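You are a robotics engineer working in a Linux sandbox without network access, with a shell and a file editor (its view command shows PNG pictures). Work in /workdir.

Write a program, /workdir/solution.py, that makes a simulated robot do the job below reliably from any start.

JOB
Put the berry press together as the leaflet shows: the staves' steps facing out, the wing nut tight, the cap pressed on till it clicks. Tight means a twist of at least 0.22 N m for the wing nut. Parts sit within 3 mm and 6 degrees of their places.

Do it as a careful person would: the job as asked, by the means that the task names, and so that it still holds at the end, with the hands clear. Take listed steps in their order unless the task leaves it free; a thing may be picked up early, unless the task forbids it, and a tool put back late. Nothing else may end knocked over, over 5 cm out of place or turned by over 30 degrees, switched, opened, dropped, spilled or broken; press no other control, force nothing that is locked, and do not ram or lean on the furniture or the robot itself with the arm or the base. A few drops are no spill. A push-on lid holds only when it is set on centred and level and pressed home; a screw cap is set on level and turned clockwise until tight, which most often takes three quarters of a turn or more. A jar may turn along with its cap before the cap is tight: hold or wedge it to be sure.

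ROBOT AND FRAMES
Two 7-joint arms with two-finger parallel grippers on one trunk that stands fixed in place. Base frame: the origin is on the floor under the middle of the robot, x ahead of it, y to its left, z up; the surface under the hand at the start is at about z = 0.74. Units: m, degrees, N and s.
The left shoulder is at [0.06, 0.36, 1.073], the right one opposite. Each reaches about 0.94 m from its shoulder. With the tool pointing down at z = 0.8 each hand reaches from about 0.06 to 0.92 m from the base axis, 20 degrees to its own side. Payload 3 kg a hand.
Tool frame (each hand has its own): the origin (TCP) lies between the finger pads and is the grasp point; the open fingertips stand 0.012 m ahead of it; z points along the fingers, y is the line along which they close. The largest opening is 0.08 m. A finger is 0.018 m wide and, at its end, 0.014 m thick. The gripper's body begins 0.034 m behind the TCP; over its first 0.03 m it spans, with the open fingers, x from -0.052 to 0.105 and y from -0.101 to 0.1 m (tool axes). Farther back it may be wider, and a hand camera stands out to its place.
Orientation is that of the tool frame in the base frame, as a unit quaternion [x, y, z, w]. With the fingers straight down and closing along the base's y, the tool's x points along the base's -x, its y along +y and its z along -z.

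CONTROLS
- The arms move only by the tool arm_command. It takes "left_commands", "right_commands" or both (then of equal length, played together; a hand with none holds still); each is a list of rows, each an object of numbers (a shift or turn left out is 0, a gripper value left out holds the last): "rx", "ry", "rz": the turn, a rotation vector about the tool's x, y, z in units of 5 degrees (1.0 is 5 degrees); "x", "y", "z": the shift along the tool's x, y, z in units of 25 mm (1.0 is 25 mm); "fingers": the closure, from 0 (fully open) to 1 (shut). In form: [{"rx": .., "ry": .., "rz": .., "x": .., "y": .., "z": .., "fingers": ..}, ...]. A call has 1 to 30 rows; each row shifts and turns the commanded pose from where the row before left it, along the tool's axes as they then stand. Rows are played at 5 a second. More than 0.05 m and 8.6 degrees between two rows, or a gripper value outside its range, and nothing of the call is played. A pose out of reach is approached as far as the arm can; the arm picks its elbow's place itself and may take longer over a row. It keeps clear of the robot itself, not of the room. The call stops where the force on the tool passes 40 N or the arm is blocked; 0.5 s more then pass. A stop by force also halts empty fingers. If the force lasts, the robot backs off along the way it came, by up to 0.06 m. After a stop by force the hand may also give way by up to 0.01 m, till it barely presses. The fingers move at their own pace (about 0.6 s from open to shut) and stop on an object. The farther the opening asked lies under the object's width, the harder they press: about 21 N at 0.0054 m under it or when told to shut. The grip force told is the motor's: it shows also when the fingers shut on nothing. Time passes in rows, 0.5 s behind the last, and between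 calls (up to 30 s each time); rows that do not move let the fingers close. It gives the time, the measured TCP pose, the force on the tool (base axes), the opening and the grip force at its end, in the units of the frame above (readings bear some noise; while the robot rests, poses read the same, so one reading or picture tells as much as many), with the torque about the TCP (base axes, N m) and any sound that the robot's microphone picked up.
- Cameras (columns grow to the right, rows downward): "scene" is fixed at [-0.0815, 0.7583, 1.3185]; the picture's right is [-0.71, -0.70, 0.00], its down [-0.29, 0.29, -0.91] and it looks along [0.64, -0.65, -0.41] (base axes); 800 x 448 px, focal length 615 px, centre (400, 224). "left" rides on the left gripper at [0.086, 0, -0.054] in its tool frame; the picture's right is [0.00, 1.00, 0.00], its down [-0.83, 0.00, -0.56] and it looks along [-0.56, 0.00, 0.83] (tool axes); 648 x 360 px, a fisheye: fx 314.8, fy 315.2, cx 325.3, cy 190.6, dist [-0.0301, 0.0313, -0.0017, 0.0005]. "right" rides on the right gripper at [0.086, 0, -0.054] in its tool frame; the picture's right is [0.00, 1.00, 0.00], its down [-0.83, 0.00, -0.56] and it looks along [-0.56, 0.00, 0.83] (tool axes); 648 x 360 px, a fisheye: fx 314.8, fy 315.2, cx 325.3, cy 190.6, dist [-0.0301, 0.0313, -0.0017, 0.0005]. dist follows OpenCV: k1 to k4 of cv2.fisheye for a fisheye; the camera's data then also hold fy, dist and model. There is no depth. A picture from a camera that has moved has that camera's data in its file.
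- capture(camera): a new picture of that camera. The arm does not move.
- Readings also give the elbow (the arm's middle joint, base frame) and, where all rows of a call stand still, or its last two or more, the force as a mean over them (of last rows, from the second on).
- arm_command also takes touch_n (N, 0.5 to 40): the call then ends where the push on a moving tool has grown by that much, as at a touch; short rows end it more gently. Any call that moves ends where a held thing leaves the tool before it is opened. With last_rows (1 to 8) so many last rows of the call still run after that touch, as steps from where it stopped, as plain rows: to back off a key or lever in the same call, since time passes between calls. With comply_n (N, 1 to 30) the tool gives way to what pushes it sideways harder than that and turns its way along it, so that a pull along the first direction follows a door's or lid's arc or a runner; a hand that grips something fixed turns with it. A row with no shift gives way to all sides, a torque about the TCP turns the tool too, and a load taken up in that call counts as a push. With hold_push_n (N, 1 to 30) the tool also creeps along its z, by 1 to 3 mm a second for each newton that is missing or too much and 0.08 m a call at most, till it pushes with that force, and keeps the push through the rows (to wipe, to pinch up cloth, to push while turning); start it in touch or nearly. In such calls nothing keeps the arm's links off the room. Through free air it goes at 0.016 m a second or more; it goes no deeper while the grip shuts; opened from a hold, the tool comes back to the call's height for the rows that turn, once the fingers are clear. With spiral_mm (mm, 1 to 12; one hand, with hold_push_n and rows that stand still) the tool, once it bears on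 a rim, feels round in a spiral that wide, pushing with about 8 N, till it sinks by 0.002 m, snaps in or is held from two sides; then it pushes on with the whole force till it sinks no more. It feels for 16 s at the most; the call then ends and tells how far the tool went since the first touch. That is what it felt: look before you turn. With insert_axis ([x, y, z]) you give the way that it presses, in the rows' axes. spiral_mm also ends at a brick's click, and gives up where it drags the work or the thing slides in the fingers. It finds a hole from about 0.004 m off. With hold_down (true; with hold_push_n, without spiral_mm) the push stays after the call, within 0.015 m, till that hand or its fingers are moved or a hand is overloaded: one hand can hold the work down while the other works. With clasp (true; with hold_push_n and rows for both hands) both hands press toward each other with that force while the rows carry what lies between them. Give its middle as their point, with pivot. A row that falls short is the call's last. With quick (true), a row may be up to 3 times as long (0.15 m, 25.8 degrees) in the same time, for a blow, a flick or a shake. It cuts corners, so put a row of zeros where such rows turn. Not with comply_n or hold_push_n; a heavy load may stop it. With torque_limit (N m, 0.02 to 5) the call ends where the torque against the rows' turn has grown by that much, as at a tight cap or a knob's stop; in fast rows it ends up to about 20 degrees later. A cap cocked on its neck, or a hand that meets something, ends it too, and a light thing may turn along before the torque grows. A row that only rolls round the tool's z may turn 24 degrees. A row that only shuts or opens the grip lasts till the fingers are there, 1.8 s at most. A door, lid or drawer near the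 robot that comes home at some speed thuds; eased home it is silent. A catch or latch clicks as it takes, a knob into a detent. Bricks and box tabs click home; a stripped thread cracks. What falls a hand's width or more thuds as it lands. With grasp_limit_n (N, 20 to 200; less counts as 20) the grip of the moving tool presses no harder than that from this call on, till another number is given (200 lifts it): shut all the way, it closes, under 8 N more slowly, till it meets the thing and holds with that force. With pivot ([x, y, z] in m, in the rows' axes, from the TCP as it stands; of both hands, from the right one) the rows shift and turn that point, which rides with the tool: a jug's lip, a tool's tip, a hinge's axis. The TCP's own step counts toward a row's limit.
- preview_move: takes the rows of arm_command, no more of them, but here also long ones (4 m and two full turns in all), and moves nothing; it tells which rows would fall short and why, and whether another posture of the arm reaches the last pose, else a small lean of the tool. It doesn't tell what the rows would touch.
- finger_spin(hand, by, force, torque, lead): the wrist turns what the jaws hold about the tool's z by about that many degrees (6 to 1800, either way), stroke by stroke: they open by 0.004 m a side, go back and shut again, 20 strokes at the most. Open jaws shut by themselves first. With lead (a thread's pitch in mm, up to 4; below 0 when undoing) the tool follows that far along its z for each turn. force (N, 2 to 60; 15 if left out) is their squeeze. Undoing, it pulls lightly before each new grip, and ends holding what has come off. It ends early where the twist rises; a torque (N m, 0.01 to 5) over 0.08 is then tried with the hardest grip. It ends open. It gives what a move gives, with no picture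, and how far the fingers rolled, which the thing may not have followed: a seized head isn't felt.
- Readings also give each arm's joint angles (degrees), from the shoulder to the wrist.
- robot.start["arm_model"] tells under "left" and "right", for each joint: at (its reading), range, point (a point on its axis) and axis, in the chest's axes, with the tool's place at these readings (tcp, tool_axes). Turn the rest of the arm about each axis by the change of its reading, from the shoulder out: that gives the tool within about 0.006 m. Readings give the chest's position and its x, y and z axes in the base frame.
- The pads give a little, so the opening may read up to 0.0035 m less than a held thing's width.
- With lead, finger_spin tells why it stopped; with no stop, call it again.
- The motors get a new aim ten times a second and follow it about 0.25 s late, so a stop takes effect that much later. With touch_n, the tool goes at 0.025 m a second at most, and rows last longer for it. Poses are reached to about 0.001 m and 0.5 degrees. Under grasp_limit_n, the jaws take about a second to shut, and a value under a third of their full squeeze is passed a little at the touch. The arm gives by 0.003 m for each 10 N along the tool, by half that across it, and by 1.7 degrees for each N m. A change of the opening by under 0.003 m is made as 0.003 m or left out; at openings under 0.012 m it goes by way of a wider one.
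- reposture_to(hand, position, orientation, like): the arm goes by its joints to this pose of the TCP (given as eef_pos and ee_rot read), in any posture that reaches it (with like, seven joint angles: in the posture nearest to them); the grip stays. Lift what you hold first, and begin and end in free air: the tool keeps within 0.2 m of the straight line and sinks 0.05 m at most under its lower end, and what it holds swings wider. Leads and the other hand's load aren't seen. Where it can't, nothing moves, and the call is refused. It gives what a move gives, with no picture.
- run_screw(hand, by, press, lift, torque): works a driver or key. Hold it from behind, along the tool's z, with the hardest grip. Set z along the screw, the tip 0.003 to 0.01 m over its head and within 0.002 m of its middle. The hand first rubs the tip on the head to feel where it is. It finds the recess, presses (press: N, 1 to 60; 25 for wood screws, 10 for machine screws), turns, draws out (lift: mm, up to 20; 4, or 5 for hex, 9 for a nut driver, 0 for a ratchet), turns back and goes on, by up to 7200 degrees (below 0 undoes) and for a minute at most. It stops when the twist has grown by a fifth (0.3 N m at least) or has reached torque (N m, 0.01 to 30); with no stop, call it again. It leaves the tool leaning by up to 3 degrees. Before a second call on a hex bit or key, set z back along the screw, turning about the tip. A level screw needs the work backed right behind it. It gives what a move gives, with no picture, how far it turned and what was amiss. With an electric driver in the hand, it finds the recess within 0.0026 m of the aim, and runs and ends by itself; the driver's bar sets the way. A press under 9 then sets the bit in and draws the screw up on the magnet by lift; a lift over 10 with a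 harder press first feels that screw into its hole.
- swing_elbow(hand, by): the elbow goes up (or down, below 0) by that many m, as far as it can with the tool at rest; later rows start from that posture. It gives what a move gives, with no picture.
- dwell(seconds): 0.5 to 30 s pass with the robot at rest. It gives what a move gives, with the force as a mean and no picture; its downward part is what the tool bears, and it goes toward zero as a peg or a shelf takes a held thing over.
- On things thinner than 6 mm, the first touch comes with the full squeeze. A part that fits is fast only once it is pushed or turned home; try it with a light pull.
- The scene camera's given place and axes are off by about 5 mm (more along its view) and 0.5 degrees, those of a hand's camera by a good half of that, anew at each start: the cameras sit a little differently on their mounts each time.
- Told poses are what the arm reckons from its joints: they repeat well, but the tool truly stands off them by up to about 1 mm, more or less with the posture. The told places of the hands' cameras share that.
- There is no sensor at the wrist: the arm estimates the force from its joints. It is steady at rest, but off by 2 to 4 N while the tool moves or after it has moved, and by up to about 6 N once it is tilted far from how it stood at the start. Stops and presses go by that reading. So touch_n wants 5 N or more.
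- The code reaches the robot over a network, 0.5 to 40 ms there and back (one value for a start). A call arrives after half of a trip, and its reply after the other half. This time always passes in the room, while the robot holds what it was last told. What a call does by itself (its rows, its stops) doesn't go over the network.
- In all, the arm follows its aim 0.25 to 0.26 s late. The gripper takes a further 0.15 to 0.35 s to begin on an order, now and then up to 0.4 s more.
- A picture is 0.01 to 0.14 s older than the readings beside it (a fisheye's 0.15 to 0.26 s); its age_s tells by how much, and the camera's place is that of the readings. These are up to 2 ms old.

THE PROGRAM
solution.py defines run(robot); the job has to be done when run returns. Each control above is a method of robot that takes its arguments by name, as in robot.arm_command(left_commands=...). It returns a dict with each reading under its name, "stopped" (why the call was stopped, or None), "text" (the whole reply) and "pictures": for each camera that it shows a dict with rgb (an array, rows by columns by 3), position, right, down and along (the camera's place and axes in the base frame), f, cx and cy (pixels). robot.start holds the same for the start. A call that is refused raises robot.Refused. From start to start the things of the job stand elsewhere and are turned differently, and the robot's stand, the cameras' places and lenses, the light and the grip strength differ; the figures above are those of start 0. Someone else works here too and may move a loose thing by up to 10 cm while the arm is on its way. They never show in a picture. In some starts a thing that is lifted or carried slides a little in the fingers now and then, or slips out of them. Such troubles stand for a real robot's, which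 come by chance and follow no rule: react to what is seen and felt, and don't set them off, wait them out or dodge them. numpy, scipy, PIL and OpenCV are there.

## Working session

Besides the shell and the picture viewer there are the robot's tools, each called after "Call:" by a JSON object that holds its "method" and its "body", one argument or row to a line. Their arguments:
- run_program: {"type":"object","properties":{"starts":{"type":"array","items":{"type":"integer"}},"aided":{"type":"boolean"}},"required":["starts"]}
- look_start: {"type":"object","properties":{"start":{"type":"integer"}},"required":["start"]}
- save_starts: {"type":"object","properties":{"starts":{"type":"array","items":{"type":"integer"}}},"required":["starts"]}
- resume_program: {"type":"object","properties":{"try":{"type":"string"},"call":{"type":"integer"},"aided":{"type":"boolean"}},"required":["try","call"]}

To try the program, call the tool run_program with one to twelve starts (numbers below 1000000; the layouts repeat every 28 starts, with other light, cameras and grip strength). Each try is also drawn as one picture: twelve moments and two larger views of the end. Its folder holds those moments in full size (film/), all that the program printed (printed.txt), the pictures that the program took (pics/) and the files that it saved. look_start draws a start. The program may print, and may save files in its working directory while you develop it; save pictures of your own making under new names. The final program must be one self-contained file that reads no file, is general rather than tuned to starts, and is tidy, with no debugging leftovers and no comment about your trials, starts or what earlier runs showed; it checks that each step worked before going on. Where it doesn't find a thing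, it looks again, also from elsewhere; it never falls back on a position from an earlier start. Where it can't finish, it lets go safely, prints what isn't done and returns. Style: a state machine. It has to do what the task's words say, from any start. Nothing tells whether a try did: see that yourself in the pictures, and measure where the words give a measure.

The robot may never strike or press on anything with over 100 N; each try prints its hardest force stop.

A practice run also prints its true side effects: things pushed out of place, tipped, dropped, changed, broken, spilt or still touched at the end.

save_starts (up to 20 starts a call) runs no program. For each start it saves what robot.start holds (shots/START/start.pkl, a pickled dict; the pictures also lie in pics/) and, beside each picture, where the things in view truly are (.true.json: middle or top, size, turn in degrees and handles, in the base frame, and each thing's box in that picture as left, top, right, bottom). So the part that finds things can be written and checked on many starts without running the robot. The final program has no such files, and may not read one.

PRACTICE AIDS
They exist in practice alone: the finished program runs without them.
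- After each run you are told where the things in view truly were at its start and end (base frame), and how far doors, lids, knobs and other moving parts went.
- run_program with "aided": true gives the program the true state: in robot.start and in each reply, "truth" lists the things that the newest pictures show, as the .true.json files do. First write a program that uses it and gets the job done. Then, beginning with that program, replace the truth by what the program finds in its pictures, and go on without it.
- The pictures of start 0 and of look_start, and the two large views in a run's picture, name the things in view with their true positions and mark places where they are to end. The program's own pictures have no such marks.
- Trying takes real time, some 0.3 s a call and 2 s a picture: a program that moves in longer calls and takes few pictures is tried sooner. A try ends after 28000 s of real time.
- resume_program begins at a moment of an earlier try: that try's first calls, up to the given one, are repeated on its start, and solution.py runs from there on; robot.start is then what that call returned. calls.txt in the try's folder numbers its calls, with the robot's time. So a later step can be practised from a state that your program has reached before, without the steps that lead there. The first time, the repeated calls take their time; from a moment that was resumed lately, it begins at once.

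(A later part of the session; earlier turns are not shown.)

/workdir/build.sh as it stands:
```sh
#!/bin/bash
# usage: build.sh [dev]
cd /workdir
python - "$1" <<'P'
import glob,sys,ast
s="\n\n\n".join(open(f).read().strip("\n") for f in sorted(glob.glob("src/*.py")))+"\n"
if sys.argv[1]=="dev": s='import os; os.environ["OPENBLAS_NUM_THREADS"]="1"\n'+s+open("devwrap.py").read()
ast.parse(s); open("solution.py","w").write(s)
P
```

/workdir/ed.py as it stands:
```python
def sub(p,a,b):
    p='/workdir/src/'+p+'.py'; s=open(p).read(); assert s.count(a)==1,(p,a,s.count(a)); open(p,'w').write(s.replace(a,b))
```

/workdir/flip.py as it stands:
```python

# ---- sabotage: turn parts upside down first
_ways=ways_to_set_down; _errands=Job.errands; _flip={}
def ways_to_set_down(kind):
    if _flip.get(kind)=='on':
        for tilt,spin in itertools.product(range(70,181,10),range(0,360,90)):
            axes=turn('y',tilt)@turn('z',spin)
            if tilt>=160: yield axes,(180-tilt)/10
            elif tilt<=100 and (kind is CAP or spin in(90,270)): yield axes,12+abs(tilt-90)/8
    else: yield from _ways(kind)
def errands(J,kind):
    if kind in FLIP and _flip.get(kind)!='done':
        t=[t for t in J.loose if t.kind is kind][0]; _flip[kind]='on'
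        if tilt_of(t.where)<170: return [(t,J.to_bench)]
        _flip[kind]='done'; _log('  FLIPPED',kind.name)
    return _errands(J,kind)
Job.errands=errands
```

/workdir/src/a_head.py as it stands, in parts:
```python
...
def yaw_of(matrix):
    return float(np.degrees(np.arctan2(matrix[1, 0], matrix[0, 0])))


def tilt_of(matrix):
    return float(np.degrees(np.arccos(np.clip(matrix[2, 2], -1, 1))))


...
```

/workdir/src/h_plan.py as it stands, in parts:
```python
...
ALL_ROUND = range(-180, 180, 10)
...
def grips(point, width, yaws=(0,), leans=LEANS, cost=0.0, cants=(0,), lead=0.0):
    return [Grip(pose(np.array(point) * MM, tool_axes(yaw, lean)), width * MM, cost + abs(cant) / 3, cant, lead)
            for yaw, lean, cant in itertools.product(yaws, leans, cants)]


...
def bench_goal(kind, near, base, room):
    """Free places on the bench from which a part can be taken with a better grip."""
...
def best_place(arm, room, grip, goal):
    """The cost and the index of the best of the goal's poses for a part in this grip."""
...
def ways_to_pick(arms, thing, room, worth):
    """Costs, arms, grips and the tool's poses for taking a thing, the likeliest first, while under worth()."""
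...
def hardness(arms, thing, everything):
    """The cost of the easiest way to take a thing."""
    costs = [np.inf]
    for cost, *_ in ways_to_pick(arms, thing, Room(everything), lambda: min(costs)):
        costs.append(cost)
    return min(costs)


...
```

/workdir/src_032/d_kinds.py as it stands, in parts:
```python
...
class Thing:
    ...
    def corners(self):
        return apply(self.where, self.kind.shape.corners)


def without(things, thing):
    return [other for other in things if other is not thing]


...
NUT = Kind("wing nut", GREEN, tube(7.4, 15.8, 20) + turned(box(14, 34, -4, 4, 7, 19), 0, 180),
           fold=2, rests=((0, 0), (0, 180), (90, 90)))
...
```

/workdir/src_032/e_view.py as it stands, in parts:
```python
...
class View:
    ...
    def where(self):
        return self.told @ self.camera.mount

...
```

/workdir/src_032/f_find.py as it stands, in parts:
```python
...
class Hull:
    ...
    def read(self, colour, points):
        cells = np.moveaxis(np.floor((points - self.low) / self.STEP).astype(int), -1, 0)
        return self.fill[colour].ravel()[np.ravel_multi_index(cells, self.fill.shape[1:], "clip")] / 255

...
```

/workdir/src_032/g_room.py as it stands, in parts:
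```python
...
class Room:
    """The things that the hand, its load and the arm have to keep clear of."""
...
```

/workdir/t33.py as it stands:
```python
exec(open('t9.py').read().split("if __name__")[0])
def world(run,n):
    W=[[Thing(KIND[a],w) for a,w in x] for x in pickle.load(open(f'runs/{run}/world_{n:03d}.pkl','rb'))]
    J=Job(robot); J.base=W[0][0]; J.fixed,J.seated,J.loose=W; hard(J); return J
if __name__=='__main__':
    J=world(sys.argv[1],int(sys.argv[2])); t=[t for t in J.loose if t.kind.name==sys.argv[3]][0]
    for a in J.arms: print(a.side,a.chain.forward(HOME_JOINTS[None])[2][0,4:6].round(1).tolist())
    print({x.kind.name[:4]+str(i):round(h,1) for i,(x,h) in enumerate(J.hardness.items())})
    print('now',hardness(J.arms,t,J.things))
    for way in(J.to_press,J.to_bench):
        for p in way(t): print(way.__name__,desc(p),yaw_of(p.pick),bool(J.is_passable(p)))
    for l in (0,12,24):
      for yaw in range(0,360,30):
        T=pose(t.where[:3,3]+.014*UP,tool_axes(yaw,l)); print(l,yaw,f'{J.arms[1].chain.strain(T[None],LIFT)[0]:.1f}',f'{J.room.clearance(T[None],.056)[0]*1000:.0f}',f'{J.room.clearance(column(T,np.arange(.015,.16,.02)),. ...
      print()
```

Call:
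{"method": "resume_program", "body": {
  "try": "runs/032_start117",
  "call": 684,
  "aided": true
}}

```text
start 117: the program ran to its end; ended at 1780 s after 107 calls; force stops 0; side effects: none; picture: runs/035_start117/film.png
truly, at the start (base frame, m): socket ring middle [0.611, -0.181, 0.752], turned 179.0 degrees; oak stave middle [0.552, 0.197, 0.787], turned 172.0 degrees; oak stave middle [0.797, 0.144, 0.787], turned 170.0 degrees; oak stave middle [0.64, 0.392, 0.787], turned 26.0 degrees; oak stave middle [0.53, 0.422, 0.787], turned 128.0 degrees; oak stave middle [0.636, 0.221, 0.787], turned -119.0 degrees; oak stave middle [0.822, 0.305, 0.787], turned 21.0 degrees; oak stave middle [0.564, 0.104, 0.787], turned 151.0 degrees; oak stave middle [0.81, 0.416, 0.787], turned -31.0 degrees; top hoop middle [0.792, -0.222, 0.749], turned 178.0 degrees; pressing plate middle [0.473, 0.088, 0.766], turned -19.0 degrees; spacer block middle [0.674, 0.486, 0.752], turned 52.0 degrees; spacer block middle [0.573, 0.338, 0.752], turned -108.0 degrees; thrust washer middle [0.645, -0.44, 0.744], turned -129.0 degrees; wing nut middle [0.775, -0.383, 0.75], turned -49.0 degrees; spindle cap middle [0.685, -0.355, 0.749], turned 156.0 degrees
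truly, at the end (base frame, m): socket ring middle [0.68, 0.05, 0.787], turned -90.0 degrees; oak stave middle [0.719, 0.089, 0.827], turned 45.0 degrees; oak stave middle [0.68, 0.105, 0.827], turned 90.0 degrees; oak stave middle [0.735, 0.051, 0.826], turned 0.0 degrees; oak stave middle [0.64, 0.011, 0.826], turned -136.0 degrees; oak stave middle [0.624, 0.051, 0.826], turned 180.0 degrees; oak stave middle [0.68, -0.005, 0.827], turned -90.0 degrees; oak stave middle [0.641, 0.089, 0.827], turned 135.0 degrees; oak stave middle [0.719, 0.011, 0.827], turned -45.0 degrees; top hoop middle [0.68, 0.049, 0.861], turned -90.0 degrees; pressing plate middle [0.68, 0.05, 0.809], turned 115.0 degrees; spacer block middle [0.674, 0.486, 0.752], turned 52.0 degrees; spacer block middle [0.573, 0.338, 0.752], turned -108.0 degrees; thrust washer middle [0.645, -0.44, 0.744], turned -129.0 degrees; wing nut middle [0.775, -0.383, 0.75], turned -49.0 degrees; spindle cap middle [0.685, -0.355, 0.749], turned 156.0 degrees
NOT DONE: spacer not on, spacer not on, washer not on, wing nut not on, cap not on, wing nut not tight, cap not clicked home
```

```bash
cd /workdir; cut -c1-210 runs/033_start85/log.txt | grep -v "seated\|survey\|recover" | head -60; echo; grep -v "seated\|survey\|recover" runs/034_start118/log.txt | sed 's/stav:0\.[0-9]* //g' | cut -c1-170
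```

```text
  take_stock #38 t794.3 rack:0.66 wing:0.76 cap:0.59
choose #38 t794.3 wing nut STAGE [581.1 -75.  750. ] left w68 l20 z16 c22.0 cpu5.1
  approach #40 t814.5 e[-0.3 -1.9  0. ] dy0 tilt0/0 true[581. -74. 750.] h115
  grasp #42 t822.5 op68.0
    #44 lin in_hand a0.61 seen[-1.1 -0.1  6. ] 1 true slide[-0.9  0.3 -0.4] tilt70/70 err[-0.3 -0.3  6.5] dy0 ERR
    #46 ins in_hand a0.56 seen[ 0.  -0.2 -0.6] 0 true slide[ 1.1  0.  -6.2] tilt69/70 err[-1.1 -0.2  5.6] dy-0 SLIDE ERR
    # 47  the force on the tool changed by as much as   [ 528.6 -105.3  760.8] F [-2.1, -2.1, -0.5] T [0.05, -0.03, 0.0] op 0.068
  take_stock #87 t898.9 rack:0.67 wing:0.64([ 529.7 -104.7  755.8] tilt90) cap:0.59
choose #87 t898.9 wing nut STAGE [ 529.7 -104.7  755.8] left w68 l120 z13 c9.2 cpu1.7
  approach #91 t919.8 e[-0.1 -0.5 -0.2] dy1 tilt90/90 true[ 529. -104.  756.] h115
  grasp #93 t928.2 op68.0
    #95 lin in_hand a0.80 seen[-1.7  0.7  3. ] 1 true slide[ 0.2 -0.2  0.3] tilt20/160 err[-1.8  0.9  2.8] dy0 SLIDE ERR
    #97 ins in_hand a0.70 seen[-0.4  0.1 -0.8] 0 true slide[ 1.2 -0.2 -3. ] tilt21/160 err[-1.7  0.3  2.2] dy0 SLIDE
  take_stock #138 t1002.2 rack:0.64 wing:0.68([ 531.2 -100.4  750. ] tilt180) cap:0.60
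  FLIPPED wing nut
choose #138 t1002.2 wing nut STAGE [ 531.2 -100.4  750. ] left w68 l150 z3 c19.5 cpu3.6
  approach #142 t1024.1 (no truth) h115
  grasp #144 t1032.4 op67.7
    #146 lin in_hand a0.73 seen[-1.4  0.7  3.2] 1 true slide[ 0.2 -0.1 -0.2] tilt70/110 err[-1.7  0.8  3.4] dy-0 SLIDE ERR
    #148 ins in_hand a0.65 seen[-0.6  0.3 -2.5] 5 true slide[ 1.9 -0.3 -3.2] tilt70/110 err[-2.6  0.6  0.7] dy0 SLIDE
  take_stock #189 t1106.5 rack:0.66 wing:0.62([ 526.3 -106.6  755.8] tilt90) cap:0.59
choose #189 t1106.5 wing nut [ 526.3 -106.6  755.8] right w68 l60 z13 c9.2 cpu0.6
  approach #191 t1122.6 e[ 1.4 -1.3 -0.2] dy-0 tilt90/90 true[ 526. -105.  756.] h115
  grasp #193 t1130.9 op67.7
    # 194  the held thing left the tool; the commanded   [ 528.5 -103.3  871.7] F [-1.5, 0.7, 1.4] T [-0.04, 0.07, 0.09] op 0.0
carry #194 t1132.5 FAILED Slip the part slipped out of the fingers
  take_stock #233 t1194.3 rack:0.68 wing:0.70([ 487.6 -196.7  750. ] tilt180) cap:0.58
choose #233 t1194.3 wing nut STAGE [ 487.6 -196.7  750. ] left w68 l150 z3 c19.5 cpu3.3
  approach #235 t1211.9 e[-0.6 -0.2  0. ] dy0 tilt180/180 true[ 487. -196.  750.] h116
  grasp #237 t1220.3 op67.7
    #239 lin in_hand a0.71 seen[-1.2  0.9  3.5] 1 true slide[0.7 0.5 0.7] tilt70/110 err[-1.9  0.4  2.7] dy-0 SLIDE ERR
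    #241 ins in_hand a0.65 seen[-0.7 -0.3 -1.5] 5 true slide[ 1.5 -0.4 -2.5] tilt69/111 err[-2.2  0.1  1. ] dy-1 SLIDE
  take_stock #282 t1294.8 rack:0.67 wing:0.70([509.  -87.1 756. ] tilt91) cap:0.59
choose #282 t1294.8 wing nut DRAG [509.  -87.1 756. ] right w0 l91 z11 c2.2 cpu5.3
  approach #285 t1318.7 e[ 0.1 -1.   0.3] dy0 tilt91/90 true[509. -86. 756.] h83
    # 287  the force on the tool changed by as much as   [511.8 -86.3 783. ] F [-1.3, -0.2, 1.0] T [0.14, -0.07, 0.02] op 0.0
  drag #289 t1331.0 
  take_stock #328 t1391.2 rack:0.65 wing:0.70([ 515.4 -100.4  756.2] tilt91) cap:0.60
choose #328 t1391.2 FAILED Mishap no wing nut can be taken
  take_stock #363 t1468.1 rack:0.65 wing:0.68([ 515.4 -101.4  755.8] tilt91) cap:0.66
choose #363 t1468.1 FAILED Mishap no wing nut can be taken
  take_stock #402 t1553.0 rack:0.66 wing:0.71([ 515.1 -100.8  756. ] tilt92) cap:0.68
choose #402 t1553.0 FAILED Mishap no wing nut can be taken
  take_stock #437 t1627.0 rack:0.63 wing:0.67([ 515.5 -101.1  756.4] tilt91) cap:0.61
choose #437 t1627.0 FAILED Mishap no wing nut can be taken
  take_stock #475 t1708.5 rack:0.64 wing:0.71([ 515.4 -100.6  756.3] tilt92) cap:0.68
choose #475 t1708.5 FAILED Mishap no wing nut can be taken
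  take_stock #511 t1786.1 rack:0.63 wing:0.70([ 515.6 -100.6  756.4] tilt91) cap:0.64
choose #511 t1786.1 FAILED Mishap no wing nut can be taken
  finish #512 t1805.2 

  take_stock #38 t352.6 rack:0.59 sock:0.78([ 602.5 -250.1  752. ] tilt180) pres:0.80 top :0.74 stav:0.73([ 458.9 -117.6  745.5] tilt90) spac:0.74 spac:0.80 wing:0.66 was
choose #38 t352.6 socket ring STAGE [ 602.5 -250.1  752. ] right w18 l145 z2 c20.0 cpu2.0
  approach #41 t381.8 e[-0.9 -0.3  0. ] dy-0 tilt180/180 true[ 604. -249.  752.] h112
  grasp #43 t389.1 op18.1
    #46 lin in_hand a0.82 seen[ 0.9 -0.6  1.5] 1 true slide[ 0.5 -0.2  1.1] tilt90/90 err[ 0.4 -0.4  0.4] dy-19
    #48 ins in_hand a0.81 seen[ 0.9 -0.8  1.2] 1 true slide[0.3 0.6 0.9] tilt90/90 err[ 0.5 -1.4  0.3] dy14
  take_stock #89 t467.0 rack:0.58 sock:0.67([ 602.3 -249.7  804.5] tilt90) pres:0.81 top :0.73 stav:0.75([ 459.2 -118.   745.5] tilt90) spac:0.71 spac:0.78 wing:0.69 wash
choose #89 t467.0 socket ring STAGE [ 602.3 -249.7  804.5] right w18 l40 z22 c8.7 cpu1.0
  approach #94 t499.1 e[-1.5  0.   0.5] dy-2 tilt90/90 true[ 604. -249.  804.] h98
  grasp #96 t506.1 op18.1
    #99 lin in_hand a0.89 seen[ 0.1 -0.6  0.5] 0 true slide[-0.4  0.2 -0. ] tilt20/20 err[ 0.6 -0.8  0.5] dy-1
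    #101 ins in_hand a0.91 seen[ 0.1 -0.8  0.2] 1 true slide[0.4 0.2 0.2] tilt20/20 err[-0.3 -1.1 -0. ] dy-0
  take_stock #142 t583.6 rack:0.60 sock:0.58 pres:0.82 top :0.71 stav:0.77([ 458.9 -117.9  745.5] tilt90) spac:0.74 spac:0.80 wing:0.69 wash:0.73 cap:0.50
choose #142 t583.6 socket ring [ 577.2 -228.4  752. ] right w18 l40 z21 c8.3 cpu3.9
  approach #147 t622.5 e[-0.6 -0.8  0. ] dy0 tilt0/0 true[ 579. -227.  752.] h115
  grasp #149 t629.9 op18.1
    #151 lin in_hand a0.78 seen[-0.  -1.   1.1] 0 true slide[ 0.5 -0.3  0.1] tilt0/0 err[-0.5 -0.7  1.1] dy0
    #153 ins in_hand a0.83 seen[ 0.1 -0.9  0.9] 0 true slide[ 1.3 -0.4 -0. ] tilt0/0 err[-1.1 -0.5  0.9] dy0
    #155 let in_hand a0.82 seen[ 0.2 -0.8  1.1] 1 true slide[ 1.2 -0.2  0. ] tilt0/0 err[-1.  -0.6  1.1] dy-0
  finish #160 t656.7 
```

```bash
cd /workdir; ./build.sh dev; cat > t41.py <<'E'
exec(open('t33.py').read().rsplit("if __name__",1)[0])
np.set_printoptions(precision=2)
for n in (189,282,328,363):
    J=world('033_start85',n); t=[t for t in J.loose if t.kind is NUT][0]
    print(n,t.on_bench,t.where[2,:3],t.corners[:,2].min(),yaw_of(t.where),J.hardness[t])
J=world('033_start85',328); t=[t for t in J.loose if t.kind is NUT][0]
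for c,a,g,T in ways_to_pick(J.arms,t,J.room,lambda:np.inf): print(f'{c:.1f}',a.side,g.width,round(180-tilt_of(g.tool)),T[2,:],best_place(a,Room(without(J.things,t)),g,J.bench_goal(t))[0])
E
python t41.py
```

```text
189 True [-0.  1.  0.] 0.74 150.84015738454627 2.8563730724551872
282 False [ 0.37  0.93 -0.02] 0.7394187175920013 145.52061689010333 inf
328 False [ 0.36 -0.93 -0.02] 0.73984159731237 -34.703098177529704 inf
363 False [ 0.36 -0.93 -0.01] 0.7397804012910277 -34.833114394379294 inf
```

```bash
cd /workdir; python - <<'P'
from ed import sub
sub('h_plan','''    + grips((0, 0, 13), 68, [90], ALL_ROUND, 2.0) + grips((0, 0, 10), 31.6, leans=ALL_ROUND, cost=2.5),
''','''    + grips((0, 0, 13), 68, [90], ALL_ROUND, 2.0) + grips((0, 0, 10), 31.6, leans=ALL_ROUND, cost=2.5)
    + grips((0, 0, 13), 67, (70, 80, 100, 110), [lean for lean in ALL_ROUND if 30 < abs(lean) < 150], 3.0),
''')
P
./build.sh dev; python t41.py | head -30; head -3 runs/033_start85/calls.txt; tail -2 runs/033_start85/calls.txt; grep -n " 139[01]\.\| 138[0-9]\." runs/033_start85/calls.txt
```

```text
189 True [-0.  1.  0.] 0.74 150.84015738454627 2.8563730724551872
282 False [ 0.37  0.93 -0.02] 0.7394187175920013 145.52061689010333 3.7662598442604844
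328 False [ 0.36 -0.93 -0.02] 0.73984159731237 -34.703098177529704 3.7654248666644023
363 False [ 0.36 -0.93 -0.01] 0.7397804012910277 -34.833114394379294 3.737073216283865
3.8 right 0.067 90 [ 0.02 -0.02 -1.    0.76] inf
3.8 left 0.067 90 [-0.02  0.02 -1.    0.76] inf
4.0 left 0.067 100 [ 0.15  0.02 -0.99  0.76] inf
4.2 right 0.067 80 [ 0.2  -0.02 -0.98  0.76] inf
5.0 left 0.067 90 [-0.02  0.2  -0.98  0.76] 8.270499066037193
5.1 right 0.067 90 [ 0.02 -0.2  -0.98  0.76] 11.656075498308256
4.2 left 0.067 80 [-0.2   0.02 -0.98  0.76] 6.18583225768846
5.3 left 0.067 100 [ 0.15  0.2  -0.97  0.77] 11.851793887563185
5.4 right 0.067 80 [ 0.19 -0.2  -0.96  0.77] 11.85080048936029
4.5 left 0.067 110 [ 0.32  0.02 -0.95  0.76] inf
4.5 right 0.067 100 [-0.15 -0.02 -0.99  0.76] inf
5.8 left 0.067 110 [ 0.31  0.2  -0.93  0.77] 12.311306099166602
4.7 right 0.067 70 [ 0.37 -0.02 -0.93  0.76] inf
4.8 left 0.067 70 [-0.37  0.02 -0.93  0.76] 5.008904323572765
6.0 right 0.067 70 [ 0.36 -0.2  -0.91  0.77] 12.311953646259228
5.9 right 0.067 100 [-0.15 -0.2  -0.97  0.77] 11.87592517483003
4.9 left 0.067 80 [ 0.2  -0.02 -0.98  0.76] inf
6.0 left 0.067 80 [-0.19  0.2  -0.96  0.77] 5.419569150700674
5.0 left 0.067 70 [ 0.37 -0.02 -0.93  0.76] inf
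6.2 left 0.067 70 [-0.36  0.2  -0.91  0.77] 4.398672903829557
5.2 left 0.067 120 [ 0.48  0.02 -0.88  0.76] inf
6.3 left 0.067 70 [ 0.36 -0.2  -0.91  0.77] 12.31256288762939
6.4 left 0.067 120 [ 0.47  0.2  -0.86  0.77] 12.935159040283487
6.3 left 0.067 80 [ 0.19 -0.2  -0.96  0.77] 11.855509959184982
5.4 right 0.067 60 [ 0.52 -0.02 -0.85  0.76] 4.495553895461426
5.5 left 0.067 60 [-0.52  0.02 -0.85  0.76] 4.150108864652545
1 2.8 s arm_command
2 5.1 s arm_command
3 5.2 s capture
824 1786.1 s capture
825 1805.2 s arm_command
632:632 1381.3 s arm_command
633:633 1381.4 s capture
634:634 1383.8 s arm_command
635:635 1383.8 s capture
636:636 1386.3 s arm_command
637:637 1386.3 s capture
638:638 1388.8 s arm_command
639:639 1388.8 s capture
640:640 1391.2 s arm_command
641:641 1391.3 s capture
```

```bash
cd /workdir; ./build.sh dev; python res.py 033_start85:328 >> solution.py; cat flip.py >> solution.py; echo 'FLIP=(CAP,)' >> solution.py
```

```text
resume 033_start85 327
```

Call:
{"method": "resume_program", "body": {
  "try": "runs/033_start85",
  "call": 640,
  "aided": true
}}

```text
start 85: the program ran to its end; ended at 2210 s after 362 calls; force stops 0; side effects: none; picture: runs/036_start85/film.png
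truly, at the start (base frame, m): socket ring middle [0.452, 0.011, 0.752], turned -157.0 degrees; oak stave middle [0.865, 0.441, 0.787], turned -163.0 degrees; oak stave middle [0.565, 0.192, 0.787], turned 115.0 degrees; oak stave middle [0.725, 0.21, 0.787], turned -28.0 degrees; oak stave middle [0.78, 0.194, 0.787], turned 120.0 degrees; oak stave middle [0.649, 0.342, 0.787], turned -88.0 degrees; oak stave middle [0.587, 0.299, 0.787], turned -108.0 degrees; oak stave middle [0.586, 0.465, 0.787], turned 58.0 degrees; oak stave middle [0.823, 0.12, 0.787], turned 115.0 degrees; top hoop middle [0.733, -0.16, 0.749], turned 158.0 degrees; pressing plate middle [0.426, 0.319, 0.766], turned 80.0 degrees; spacer block middle [0.516, 0.448, 0.752], turned 26.0 degrees; spacer block middle [0.716, 0.521, 0.752], turned 16.0 degrees; thrust washer middle [0.757, -0.354, 0.744], turned 32.0 degrees; wing nut middle [0.82, 0.011, 0.75], turned 17.0 degrees; spindle cap middle [0.6, -0.372, 0.749], turned 98.0 degrees
truly, at the end (base frame, m): socket ring middle [0.68, 0.1, 0.787], turned -135.0 degrees; oak stave middle [0.68, 0.156, 0.826], turned 90.0 degrees; oak stave middle [0.624, 0.101, 0.826], turned 180.0 degrees; oak stave middle [0.679, 0.045, 0.826], turned -90.0 degrees; oak stave middle [0.72, 0.139, 0.827], turned 45.0 degrees; oak stave middle [0.736, 0.1, 0.826], turned 0.0 degrees; oak stave middle [0.641, 0.062, 0.826], turned -135.0 degrees; oak stave middle [0.719, 0.061, 0.826], turned -45.0 degrees; oak stave middle [0.641, 0.14, 0.826], turned 135.0 degrees; top hoop middle [0.68, 0.1, 0.861], turned 90.0 degrees; pressing plate middle [0.681, 0.099, 0.809], turned 29.0 degrees; spacer block middle [0.681, 0.1, 0.847], turned -15.0 degrees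; spacer block middle [0.679, 0.1, 0.871], turned 1.0 degrees; thrust washer middle [0.68, 0.099, 0.887], turned 33.0 degrees; wing nut middle [0.68, 0.1, 0.901], turned -136.0 degrees; spindle cap middle [0.68, 0.1, 0.924], turned 107.0 degrees
line_up: the part slipped out of the fingers
The press is together.
```

```bash
cd /workdir; cut -c1-190 runs/036_start85/log.txt | grep -v "survey\|recover\|turn_nut\|seated stave" | head -60
```

```text
    #38 seated washer True a0.65 sh0.80 d[ 0.5 -0.3  0.9] 0.7 e[0.7 0.  0. ] dy0 tilt0/0 true[680.  99. 887.]
  take_stock #38 t1454.1 rack:0.67 wing:0.67([622.6 312.3 756.2] tilt91) cap:0.62
choose #38 t1454.1 wing nut STAGE [622.6 312.3 756.2] left w67 l90 z13 c17.7 cpu0.8
  approach #42 t1478.4 e[-0.4 -0.2  1.3] dy1 tilt92/90 true[623. 312. 756.] h114
  grasp #44 t1486.6 op67.3
    #47 lin in_hand a0.55 seen[-0.3  2.3 -2.3] 3 true slide[ 0.9  1.  -4.3] tilt87/90 err[-1.3  1.3  2.1] dy-3 SLIDE
    #49 ins in_hand a0.69 seen[-0.1  0.2 -0.9] 6 true slide[ 1.1 -1.2 -2.5] tilt88/90 err[-1.2  1.4  1.6] dy-1
    #89 seated washer True a0.64 sh0.80 d[ 0.8 -0.5  0.7] 1.1 e[0.7 0.  0. ] dy0 tilt0/0 true[680.  99. 887.]
  take_stock #89 t1565.0 rack:0.64 wing:0.67([ 529.  -100.9  756.1] tilt89) cap:0.60
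choose #89 t1565.0 wing nut [ 529.  -100.9  756.1] left w67 l50 z13 c9.5 cpu1.9
  approach #93 t1593.5 e[-0.5 -1.7 -0.7] dy1 tilt90/90 true[ 529. -100.  756.] h115
  grasp #95 t1601.5 op66.0
    #98 lin in_hand a0.57 seen[-0.   1.8 -0.3] 1 true slide[-0.2  0.8 -1.6] tilt1/0 err[0.2 1.  1.3] dy0
    #100 ins in_hand a0.57 seen[-0.   1.8 -0.3] 1 true slide[ 0.8  0.4 -1.6] tilt1/0 err[-0.8  1.4  1.3] dy1
    #102 let in_hand a0.55 seen[-0.1  1.7 -0.2] 2 true slide[ 0.9  0.4 -1.2] tilt1/0 err[-1.   1.3  1. ] dy1
    #105 seated wing nut True a0.68 sh0.67 d[-1.2 -1.4  0.7] 3.6 e[ 0.7 -1.  -0. ] dy-1 tilt0/0 true[680. 100. 912.]
    # 175  the torque grew by the amount asked; the com  [680.8  99.  905.2] F [1.6, 3.1, 1.2] T [-0.93, 1.0, -0.26] op 0.068
    # 180  the torque grew by the amount asked; the com  [680.5  98.8 904.7] F [-3.8, -1.6, -1.3] T [1.18, -1.15, 0.61] op 0.068
choose #182 t1841.0 cap STAGE [ 600.2 -373.2  749. ] right w22 l45 z17 c19.0 cpu3.3
  approach #186 t1853.3 e[0.9 0.3 0. ] dy0 tilt0/0 true[ 600. -372.  749.] h114
  grasp #188 t1860.7 op20.7
    #190 lin in_hand a0.68 seen[0.2 0.2 1.6] 0 true slide[0.7 0.4 0.8] tilt70/70 err[-0.5 -0.2  0.8] dy0
    #192 ins in_hand a0.82 seen[0.1 0.6 1.7] 0 true slide[-0.3  0.8  0.6] tilt70/70 err[ 0.4 -0.2  1.1] dy0
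    #236 seated wing nut True a0.54 sh0.78 d[-0.1 -0.  -0.9] 1.0 e[ 0.7 -1.   0.8] dy-0 tilt0/0 true[680. 100. 901.]
  take_stock #236 t1944.1 rack:0.63 cap:0.76([ 525.2 -126.6  751. ] tilt90)
choose #236 t1944.1 cap STAGE [ 525.2 -126.6  751. ] right w22 l130 z8 c8.8 cpu1.6
  approach #241 t1963.0 e[ 1.1  0.4 -0. ] dy0 tilt90/90 true[ 525. -126.  751.] h115
  grasp #243 t1970.4 op20.7
    #245 lin in_hand a0.74 seen[-0.1  0.3  0.9] 1 true slide[-0.4  0.   0.2] tilt20/160 err[0.3 0.3 0.7] dy0 SLIDE
    #247 ins in_hand a0.81 seen[-0.1  0.2  0.7] 1 true slide[-0.1  0.4 -0. ] tilt20/160 err[ 0.  -0.2  0.7] dy0 SLIDE
    #291 seated wing nut True a0.53 sh0.78 d[-0.1  0.  -0.6] 1.0 e[ 0.7 -1.   0.8] dy-0 tilt0/0 true[680. 100. 901.]
  take_stock #291 t2053.9 rack:0.63 cap:0.78([ 533.4 -131.5  749. ] tilt180)
  FLIPPED cap
choose #291 t2053.9 cap STAGE [ 533.4 -131.5  749. ] left w22 l150 z1 c19.0 cpu4.8
  approach #294 t2072.8 e[-0.7 -0.5  0. ] dy0 tilt180/180 true[ 533. -131.  749.] h116
  grasp #296 t2080.7 op21.1
    #298 lin in_hand a0.92 seen[-0.6  0.8  1.6] 0 true slide[ 1.4 -0.3 -0.5] tilt70/110 err[-2.   1.2  2.1] dy0 SLIDE
    # 299  the held thing left the tool; the commanded   [ 528.9 -132.1  794.6] F [-1.6, -0.4, -0.4] T [0.08, -0.12, 0.11] op 0.0
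line_up #299 t2088.8 FAILED Slip the part slipped out of the fingers
    #338 seated wing nut True a0.55 sh0.78 d[-0.3  0.1 -0.7] 1.0 e[ 0.7 -1.   0.8] dy-0 tilt0/0 true[680. 100. 901.]
  take_stock #338 t2148.9 rack:0.66 cap:0.68
choose #338 t2148.9 cap [ 507.7 -166.8  749. ] left w22 l0 z14 c0.8 cpu5.1
  approach #343 t2172.7 e[-0.6 -1.2  0. ] dy0 tilt0/0 true[ 507. -166.  749.] h115
  grasp #345 t2180.1 op21.1
    #347 lin in_hand a0.84 seen[-0.1  1.1  0.9] 1 true slide[ 2.1  0.5 -0.5] tilt0/0 err[-2.2  0.6  1.4] dy0
    #349 ins in_hand a0.81 seen[-0.1  1.2  1.2] 1 true slide[ 1.5  0.3 -0.6] tilt1/1 err[-1.6  0.9  1.8] dy0
    #351 let in_hand a0.79 seen[0.  1.2 1. ] 0 true slide[ 1.4  0.5 -0.2] tilt1/1 err[-1.4  0.7  1.2] dy0
    #354 seated cap True a0.73 sh1.00 d[-1.8 -0.2  1.7] 0.9 e[ 0.7 -1.   0. ] dy0 tilt0/0 true[680. 100. 924.]
    # 359  the force on the tool changed by as much as  snap [681.5  98.9 945.1] F [-0.7, 0.4, 4.1] T [-0.09, 0.01, 0.27] op 0.0
  press_cap #360 t2204.4 
  finish #362 t2209.5 
```

```bash
cd /workdir; for r in 036_start85 031_start111 031_start92 032_start116; do grep "turn_nut\|torque grew" runs/$r/log.txt | tail -5 | cut -c1-170; echo; done; cat nut_exp.py | head -40
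```

```text
  turn_nut #172 t1819.3 e[ 0.7 -1.   1.3] dy1 tilt0/0 true[680. 100. 901.] stalledFalse turn_nut
    # 175  the torque grew by the amount asked; the com  [680.8  99.  905.2] F [1.6, 3.1, 1.2] T [-0.93, 1.0, -0.26] op 0.068
  turn_nut #177 t1833.9 e[ 0.7 -1.   0.8] dy-1 tilt0/0 true[680. 100. 901.] stalledTrue turn_nut
    # 180  the torque grew by the amount asked; the com  [680.5  98.8 904.7] F [-3.8, -1.6, -1.3] T [1.18, -1.15, 0.61] op 0.068
  turn_nut #182 t1841.0 e[ 0.7 -1.   0.8] dy-1 tilt0/0 true[680. 100. 901.] stalledTrue choose

  turn_nut #1018 t2347.4 e[-0.7 -0.5  0.7] dy-0 tilt0/0 true[680. -50. 901.] stalledFalse turn_nut
    # 1021  the torque grew by the amount asked; the com  [679.5 -50.2 904.4] F [0.2, 0.5, 0.6] T [-0.79, 0.49, -0.26] op 0.068
  turn_nut #1023 t2357.1 e[-0.7 -0.5 -0.3] dy-1 tilt0/0 true[680. -50. 901.] stalledTrue turn_nut
    # 1026  the torque grew by the amount asked; the com  [679.3 -50.3 903.4] F [-1.0, -0.4, -0.5] T [-0.68, 0.33, -0.43] op 0.068
  turn_nut #1028 t2363.6 e[-0.7 -0.5 -0.3] dy-1 tilt0/0 true[680. -50. 901.] stalledTrue choose

  turn_nut #489 t1152.9 e[ 0.6 -0.4  1.4] dy-1 tilt0/0 true[680. -50. 901.] stalledFalse turn_nut
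    # 492  the torque grew by the amount asked; the com  [681.  -50.5 904.7] F [1.0, 1.1, -0.8] T [-0.68, 0.52, -0.29] op 0.0681
  turn_nut #494 t1162.3 e[ 0.6 -0.4  1. ] dy-1 tilt0/0 true[680. -50. 901.] stalledTrue turn_nut
    # 497  the torque grew by the amount asked; the com  [680.6 -50.3 904.5] F [-1.4, 1.7, 0.2] T [-0.52, 0.38, -0.33] op 0.0681
  turn_nut #499 t1168.8 e[ 0.6 -0.4  1. ] dy-2 tilt0/0 true[680. -50. 901.] stalledTrue choose

  turn_nut #421 t1041.2 e[-0.2 -0.8  0.1] dy0 tilt0/0 true[680.   0. 902.] stalledFalse turn_nut
    # 425  the torque grew by the amount asked; the com  [680.    0.3 903.7] F [-2.4, 0.0, 3.4] T [0.93, -0.39, 0.29] op 0.0679
  turn_nut #427 t1062.1 e[-0.2 -0.8  0.4] dy-0 tilt0/0 true[680.   0. 901.] stalledTrue turn_nut
    # 430  the torque grew by the amount asked; the com  [679.4   0.5 904. ] F [1.3, 3.9, 2.8] T [-0.56, 0.06, -0.44] op 0.0681
  turn_nut #432 t1073.4 e[-0.2 -0.8  0.3] dy-4 tilt0/0 true[680.   0. 901.] stalledTrue choose

import sys; sys.path.insert(0,'/workdir')
from ex2 import *
def spin(h,deg,dz=0,per=20,**kw):
    n=int(np.ceil(abs(deg)/per)); T=h.aim
    return h.play([T@pose((0,0,dz*(k+1)/n),turn('z',deg*(k+1)/n)) for k in range(n)],**kw)
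def run(robot):
    l=L(robot); h=R=A(l,'right'); q=B+OFFS['right']
    def sp(deg,dz,**kw):
        n=int(np.ceil(abs(deg)/kw.pop('per',10))); T=h.aim; rows=[dict(rz=deg/n/5,z=dz/n/.025)]*n+[dict(x=0.)]*2
        l.r=robot.arm_command(right_commands=rows,**kw); h.aim=T@pose((0,0,dz),turn('z',deg)); h.show('turn')
        if l.r['stopped']: h.aim=pose(h.aim[:3,3],h.tool[:3,:3])
        return l.r
    r=sp(170,0.002,torque_limit=0.4); h.cap('nut',['wing nut']); q=np.array([0.6801,0.0502,0])
    for k in range(14):
        z=h.aim[2,3]
        h.grip(0.045,rest=2,quiet=True); h.z(z+0.02,quiet=True); spin(h,-180,quiet=True); h.go([q[0],q[1],z],rest=1,quiet=True); h.grip(0,rest=2,quiet=True)
        r=sp(180,0.001,torque_limit=0.4); h.cap('nut',['wing nut'] if k>7 else [])
        if r['stopped']: print(r['stopped']); break
    l.r=robot.dwell(seconds=1); h.show('dwell')
    for k in range(4): sp(3,0,per=1)
    h.cap('nut',['wing nut']); h.grip(0.05); h.aim=h.tool; h.z(1.0,rest=2); h.cap('nut',['wing nut'])
    p=np.array([0.53,-0.018,0.7545])+OFFS['right']
    h.go([p[0],p[1],1.0],45,w=0.04,quiet=True); h.z(0.8,rest=2,quiet=True); h.cap('cap'); h.z(p[2],step=0.015,rest=2); h.grip(0); h.z(0.97,rest=2,quiet=True); h.cap('cap')
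    h.go([q[0],q[1],0.97],30,quiet=True); h.z(0.942,rest=3); h.cap('cap',['spindle cap'])
    h.z(0.915,step=0.004,touch_n=8,tag='down'); h.cap('cap',['spindle cap'])
    for k in range(8):
        r=h.z(h.aim[2,3]-0.002,rest=2,tag='press',touch_n=35); h.cap('cap',['spindle cap'])
        if r.get('heard') or r['stopped']: print(r['text']); break
    h.grip(0.05); h.z(1.0,rest=2); h.cap('cap',['spindle cap'])
```

```bash
cd /workdir; ./build.sh dev; cat >> solution.py <<'E'

def run(robot):
    import pickle
    r=robot.start; h=min(('left','right'),key=lambda s:r[s+'_eef_pos'][2])
    def go(rows,tag):
        r=robot.arm_command(**{h+'_commands':rows}); t=[x for x in robot.capture(camera=h).get('truth',[]) if x['name']=='wing nut']
        q=Rotation.from_quat(r[h+'_ee_rot']).as_matrix()
        print(tag,'yaw %.1f'%yaw_of(q),'Tz',r[h+'_torque'][2],'op',r[h+'_opening'],'nut',t and t[0]['yaw'],r['stopped'] or '',r.get('heard') or '')
    rest=[{'x':0.}]*3
    go([{'rz':-.6}]+rest,'free back')
    for k in range(3): go([{'rz':.2}]+rest,'free')
    go([{'fingers':1.}]+rest+rest,'shut')
    for k in range(7): go([{'rz':.14}]+rest,'load')
    go([{'fingers':0.}]+rest,'open')
E
for r in 031_start111:1025 031_start92:496 032_start116:429; do sed -n "${r#*:},+3p" runs/${r%:*}/calls.txt | tr '\n' '|'; echo; done
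```

```text
1025 2360.0 s arm_command|1026 2361.0 s arm_command|1027 2362.1 s arm_command|1028 2363.6 s arm_command|
496 1165.1 s arm_command|497 1166.2 s arm_command|498 1167.3 s arm_command|499 1168.8 s arm_command|
429 1069.4 s arm_command|430 1070.8 s arm_command|431 1071.9 s arm_command|432 1073.4 s arm_command|
```

Call:
{"method": "resume_program", "body": {
  "try": "runs/031_start92",
  "call": 498,
  "aided": true
}}

```text
start 92: the program ran to its end; ended at 1186 s after 26 calls; force stops 0; side effects: none; picture: runs/037_start92/film.png
truly, at the start (base frame, m): socket ring middle [0.492, -0.224, 0.752], turned 84.0 degrees; oak stave middle [0.632, 0.062, 0.787], turned 99.0 degrees; oak stave middle [0.658, 0.337, 0.787], turned 175.0 degrees; oak stave middle [0.514, 0.003, 0.787], turned 134.0 degrees; oak stave middle [0.482, 0.064, 0.787], turned 177.0 degrees; oak stave middle [0.837, 0.059, 0.787], turned -155.0 degrees; oak stave middle [0.633, 0.115, 0.787], turned -173.0 degrees; oak stave middle [0.913, 0.257, 0.787], turned 55.0 degrees; oak stave middle [0.632, 0.406, 0.787], turned 141.0 degrees; top hoop middle [0.718, -0.301, 0.749], turned -119.0 degrees; pressing plate middle [0.505, 0.315, 0.766], turned 83.0 degrees; spacer block middle [0.83, 0.134, 0.752], turned -26.0 degrees; spacer block middle [0.611, 0.249, 0.752], turned 111.0 degrees; thrust washer middle [0.819, -0.092, 0.744], turned 32.0 degrees; wing nut middle [0.752, -0.462, 0.75], turned 102.0 degrees; spindle cap middle [0.453, -0.386, 0.749], turned 100.0 degrees
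truly, at the end (base frame, m): socket ring middle [0.68, -0.05, 0.787], turned 134.0 degrees; oak stave middle [0.625, -0.049, 0.826], turned 179.0 degrees; oak stave middle [0.681, 0.006, 0.826], turned 90.0 degrees; oak stave middle [0.735, -0.05, 0.826], turned -1.0 degrees; oak stave middle [0.641, -0.01, 0.827], turned 134.0 degrees; oak stave middle [0.64, -0.088, 0.826], turned -136.0 degrees; oak stave middle [0.719, -0.09, 0.826], turned -46.0 degrees; oak stave middle [0.72, -0.011, 0.826], turned 45.0 degrees; oak stave middle [0.679, -0.105, 0.826], turned -91.0 degrees; top hoop middle [0.681, -0.051, 0.861], turned -90.0 degrees; pressing plate middle [0.68, -0.05, 0.809], turned 59.0 degrees; spacer block middle [0.68, -0.05, 0.847], turned -71.0 degrees; spacer block middle [0.679, -0.05, 0.871], turned 74.0 degrees; thrust washer middle [0.68, -0.05, 0.887], turned -52.0 degrees; wing nut middle [0.68, -0.05, 0.901], turned 62.0 degrees; spindle cap middle [0.453, -0.386, 0.749], turned 100.0 degrees
free back yaw -23.5 Tz 0.0 op 0.08 nut 64.0  
free yaw -24.4 Tz -0.01 op 0.08 nut 64.0  
free yaw -25.4 Tz 0.03 op 0.08 nut 64.0  
free yaw -26.3 Tz 0.06 op 0.08 nut 64.0  
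shut yaw -26.3 Tz 0.27 op 0.0681 nut 64.0  
load yaw -26.5 Tz 0.54 op 0.0681 nut 64.0  
load yaw -26.9 Tz 0.33 op 0.0681 nut 63.0  
load yaw -27.5 Tz 0.32 op 0.0681 nut 63.0  
load yaw -28.4 Tz 0.32 op 0.0681 nut 63.0  
load yaw -29.0 Tz 0.61 op 0.0683 nut 63.0  
load yaw -29.7 Tz 0.7 op 0.0683 nut 62.0  
load yaw -30.4 Tz 0.31 op 0.0683 nut 62.0  
open yaw -31.6 Tz -0.05 op 0.08 nut 62.0
```

Call:
{"method": "resume_program", "body": {
  "try": "runs/032_start116",
  "call": 431,
  "aided": true
}}

```text
start 116: the program ran to its end; ended at 1091 s after 26 calls; force stops 0; side effects: none; picture: runs/038_start116/film.png
truly, at the start (base frame, m): socket ring middle [0.589, -0.239, 0.752], turned -82.0 degrees; oak stave middle [0.415, 0.127, 0.787], turned 61.0 degrees; oak stave middle [0.685, 0.115, 0.787], turned -8.0 degrees; oak stave middle [0.834, 0.247, 0.787], turned -126.0 degrees; oak stave middle [0.792, 0.058, 0.787], turned -159.0 degrees; oak stave middle [0.746, 0.103, 0.787], turned -157.0 degrees; oak stave middle [0.832, -0.018, 0.787], turned 161.0 degrees; oak stave middle [0.907, 0.353, 0.787], turned 37.0 degrees; oak stave middle [0.414, 0.268, 0.787], turned -163.0 degrees; top hoop middle [0.905, -0.383, 0.749], turned 27.0 degrees; pressing plate middle [0.586, 0.224, 0.766], turned -20.0 degrees; spacer block middle [0.828, 0.167, 0.752], turned -1.0 degrees; spacer block middle [0.618, 0.387, 0.752], turned 159.0 degrees; thrust washer middle [0.56, -0.085, 0.744], turned -150.0 degrees; wing nut middle [0.448, -0.308, 0.75], turned 127.0 degrees; spindle cap middle [0.702, -0.444, 0.749], turned 74.0 degrees
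truly, at the end (base frame, m): socket ring middle [0.679, 0.0, 0.787], turned -45.0 degrees; oak stave middle [0.624, 0.0, 0.827], turned 180.0 degrees; oak stave middle [0.641, -0.039, 0.827], turned -135.0 degrees; oak stave middle [0.735, 0.0, 0.826], turned 0.0 degrees; oak stave middle [0.68, -0.055, 0.826], turned -90.0 degrees; oak stave middle [0.679, 0.056, 0.826], turned 90.0 degrees; oak stave middle [0.64, 0.039, 0.827], turned 135.0 degrees; oak stave middle [0.718, -0.039, 0.826], turned -45.0 degrees; oak stave middle [0.719, 0.039, 0.826], turned 45.0 degrees; top hoop middle [0.68, -0.001, 0.861], turned 90.0 degrees; pressing plate middle [0.68, 0.0, 0.809], turned -31.0 degrees; spacer block middle [0.68, 0.0, 0.847], turned -27.0 degrees; spacer block middle [0.68, -0.001, 0.871], turned 124.0 degrees; thrust washer middle [0.68, 0.0, 0.887], turned -135.0 degrees; wing nut middle [0.68, 0.0, 0.901], turned 71.0 degrees; spindle cap middle [0.702, -0.444, 0.749], turned 74.0 degrees
free back yaw -14.6 Tz 0.14 op 0.08 nut 73.0  
free yaw -15.6 Tz 0.07 op 0.08 nut 73.0  
free yaw -16.6 Tz -0.05 op 0.08 nut 73.0  
free yaw -17.6 Tz 0.1 op 0.08 nut 73.0  
shut yaw -17.4 Tz 0.24 op 0.0679 nut 73.0  
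load yaw -17.7 Tz 0.43 op 0.0679 nut 73.0  
load yaw -18.1 Tz 0.66 op 0.0681 nut 72.0  
load yaw -18.6 Tz 0.31 op 0.0681 nut 72.0  
load yaw -19.5 Tz 0.61 op 0.0681 nut 72.0  
load yaw -20.2 Tz 0.55 op 0.0681 nut 71.0  
load yaw -20.8 Tz 0.3 op 0.0681 nut 71.0  
load yaw -21.6 Tz 0.64 op 0.0684 nut 71.0  
open yaw -22.6 Tz 0.05 op 0.08 nut 71.0
```

```bash
cd /workdir; ./build.sh; cp -r src src_038; awk 'length>120' solution.py; wc -l solution.py; python - <<'P'
import ast,re,collections
s=open('solution.py').read(); t=ast.parse(s)
names=collections.Counter(re.findall(r'[A-Za-z_]\w*',s))
defs=[n.name for n in ast.walk(t) if isinstance(n,(ast.FunctionDef,ast.ClassDef))]+[x.id for n in t.body if isinstance(n,ast.Assign) for g in n.targets for x in ast.walk(g) if isinstance(x,ast.Name)]
print([d for d in defs if names[d]<2 and not d.startswith('__')])
print(re.findall(r'.*(?:open\(|truth|pickle|start \d|trial run|debug).*',s))
P
python -m pyflakes solution.py 2>&1 | head -5; diff -r src_030 src | grep "^>" | wc -l; grep -n "#" solution.py | grep -v "# ----" | cut -c1-150
```

```text
2035 solution.py
[]
[]
python3.13: No module named pyflakes
80
326:# Each colour is a line from lit to shaded, and a width, in (log R/G, log G/B, log G) against the bench's colour.
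524:GRAZING = 0.08  # the two edges of a face that is seen more nearly edge-on look like one
694:            line.weights *= line.points[:, 1] > 3 * MM  # the gripping face is grooved
702:DOUBTED, BELIEVED, SURE = 0.3, 0.42, 0.62  # degrees of agreement with the views
731:            depth[landing < low[0]] = 0  # what lies past the bench's near edge may have any colour
907:TIGHTEST = 2.2 * MM  # the least room that is planned for
908:SCRAPING = 0.5 * MM  # the least room that is put up with
1048:# The grips from all round, and those with a lead, are for parts that have fallen over.
1066:# Heights over the bench (mm): where a part ends, the top of what it goes onto, and how far it may slide down by itself.
1072:# From how many degrees off a part surely settles upright, and into any of its other ways to rest.
1515:    if load.kind is NUT or (load.kind is STAVE and abs(local[1, 1]) > 0.7):  # these can rock between the pads
1564:FREE_FALL = 9 * MM  # the highest that a part is let go over the bench
1893:        if 2.5 * MM < short < trip.goal.hover - rise - WELL_IN:  # it only rubbed, and the hand has given way
1969:        start = point - 2 * MM * UP * (gap > 9 * MM)  # a push, so that the thread takes
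```

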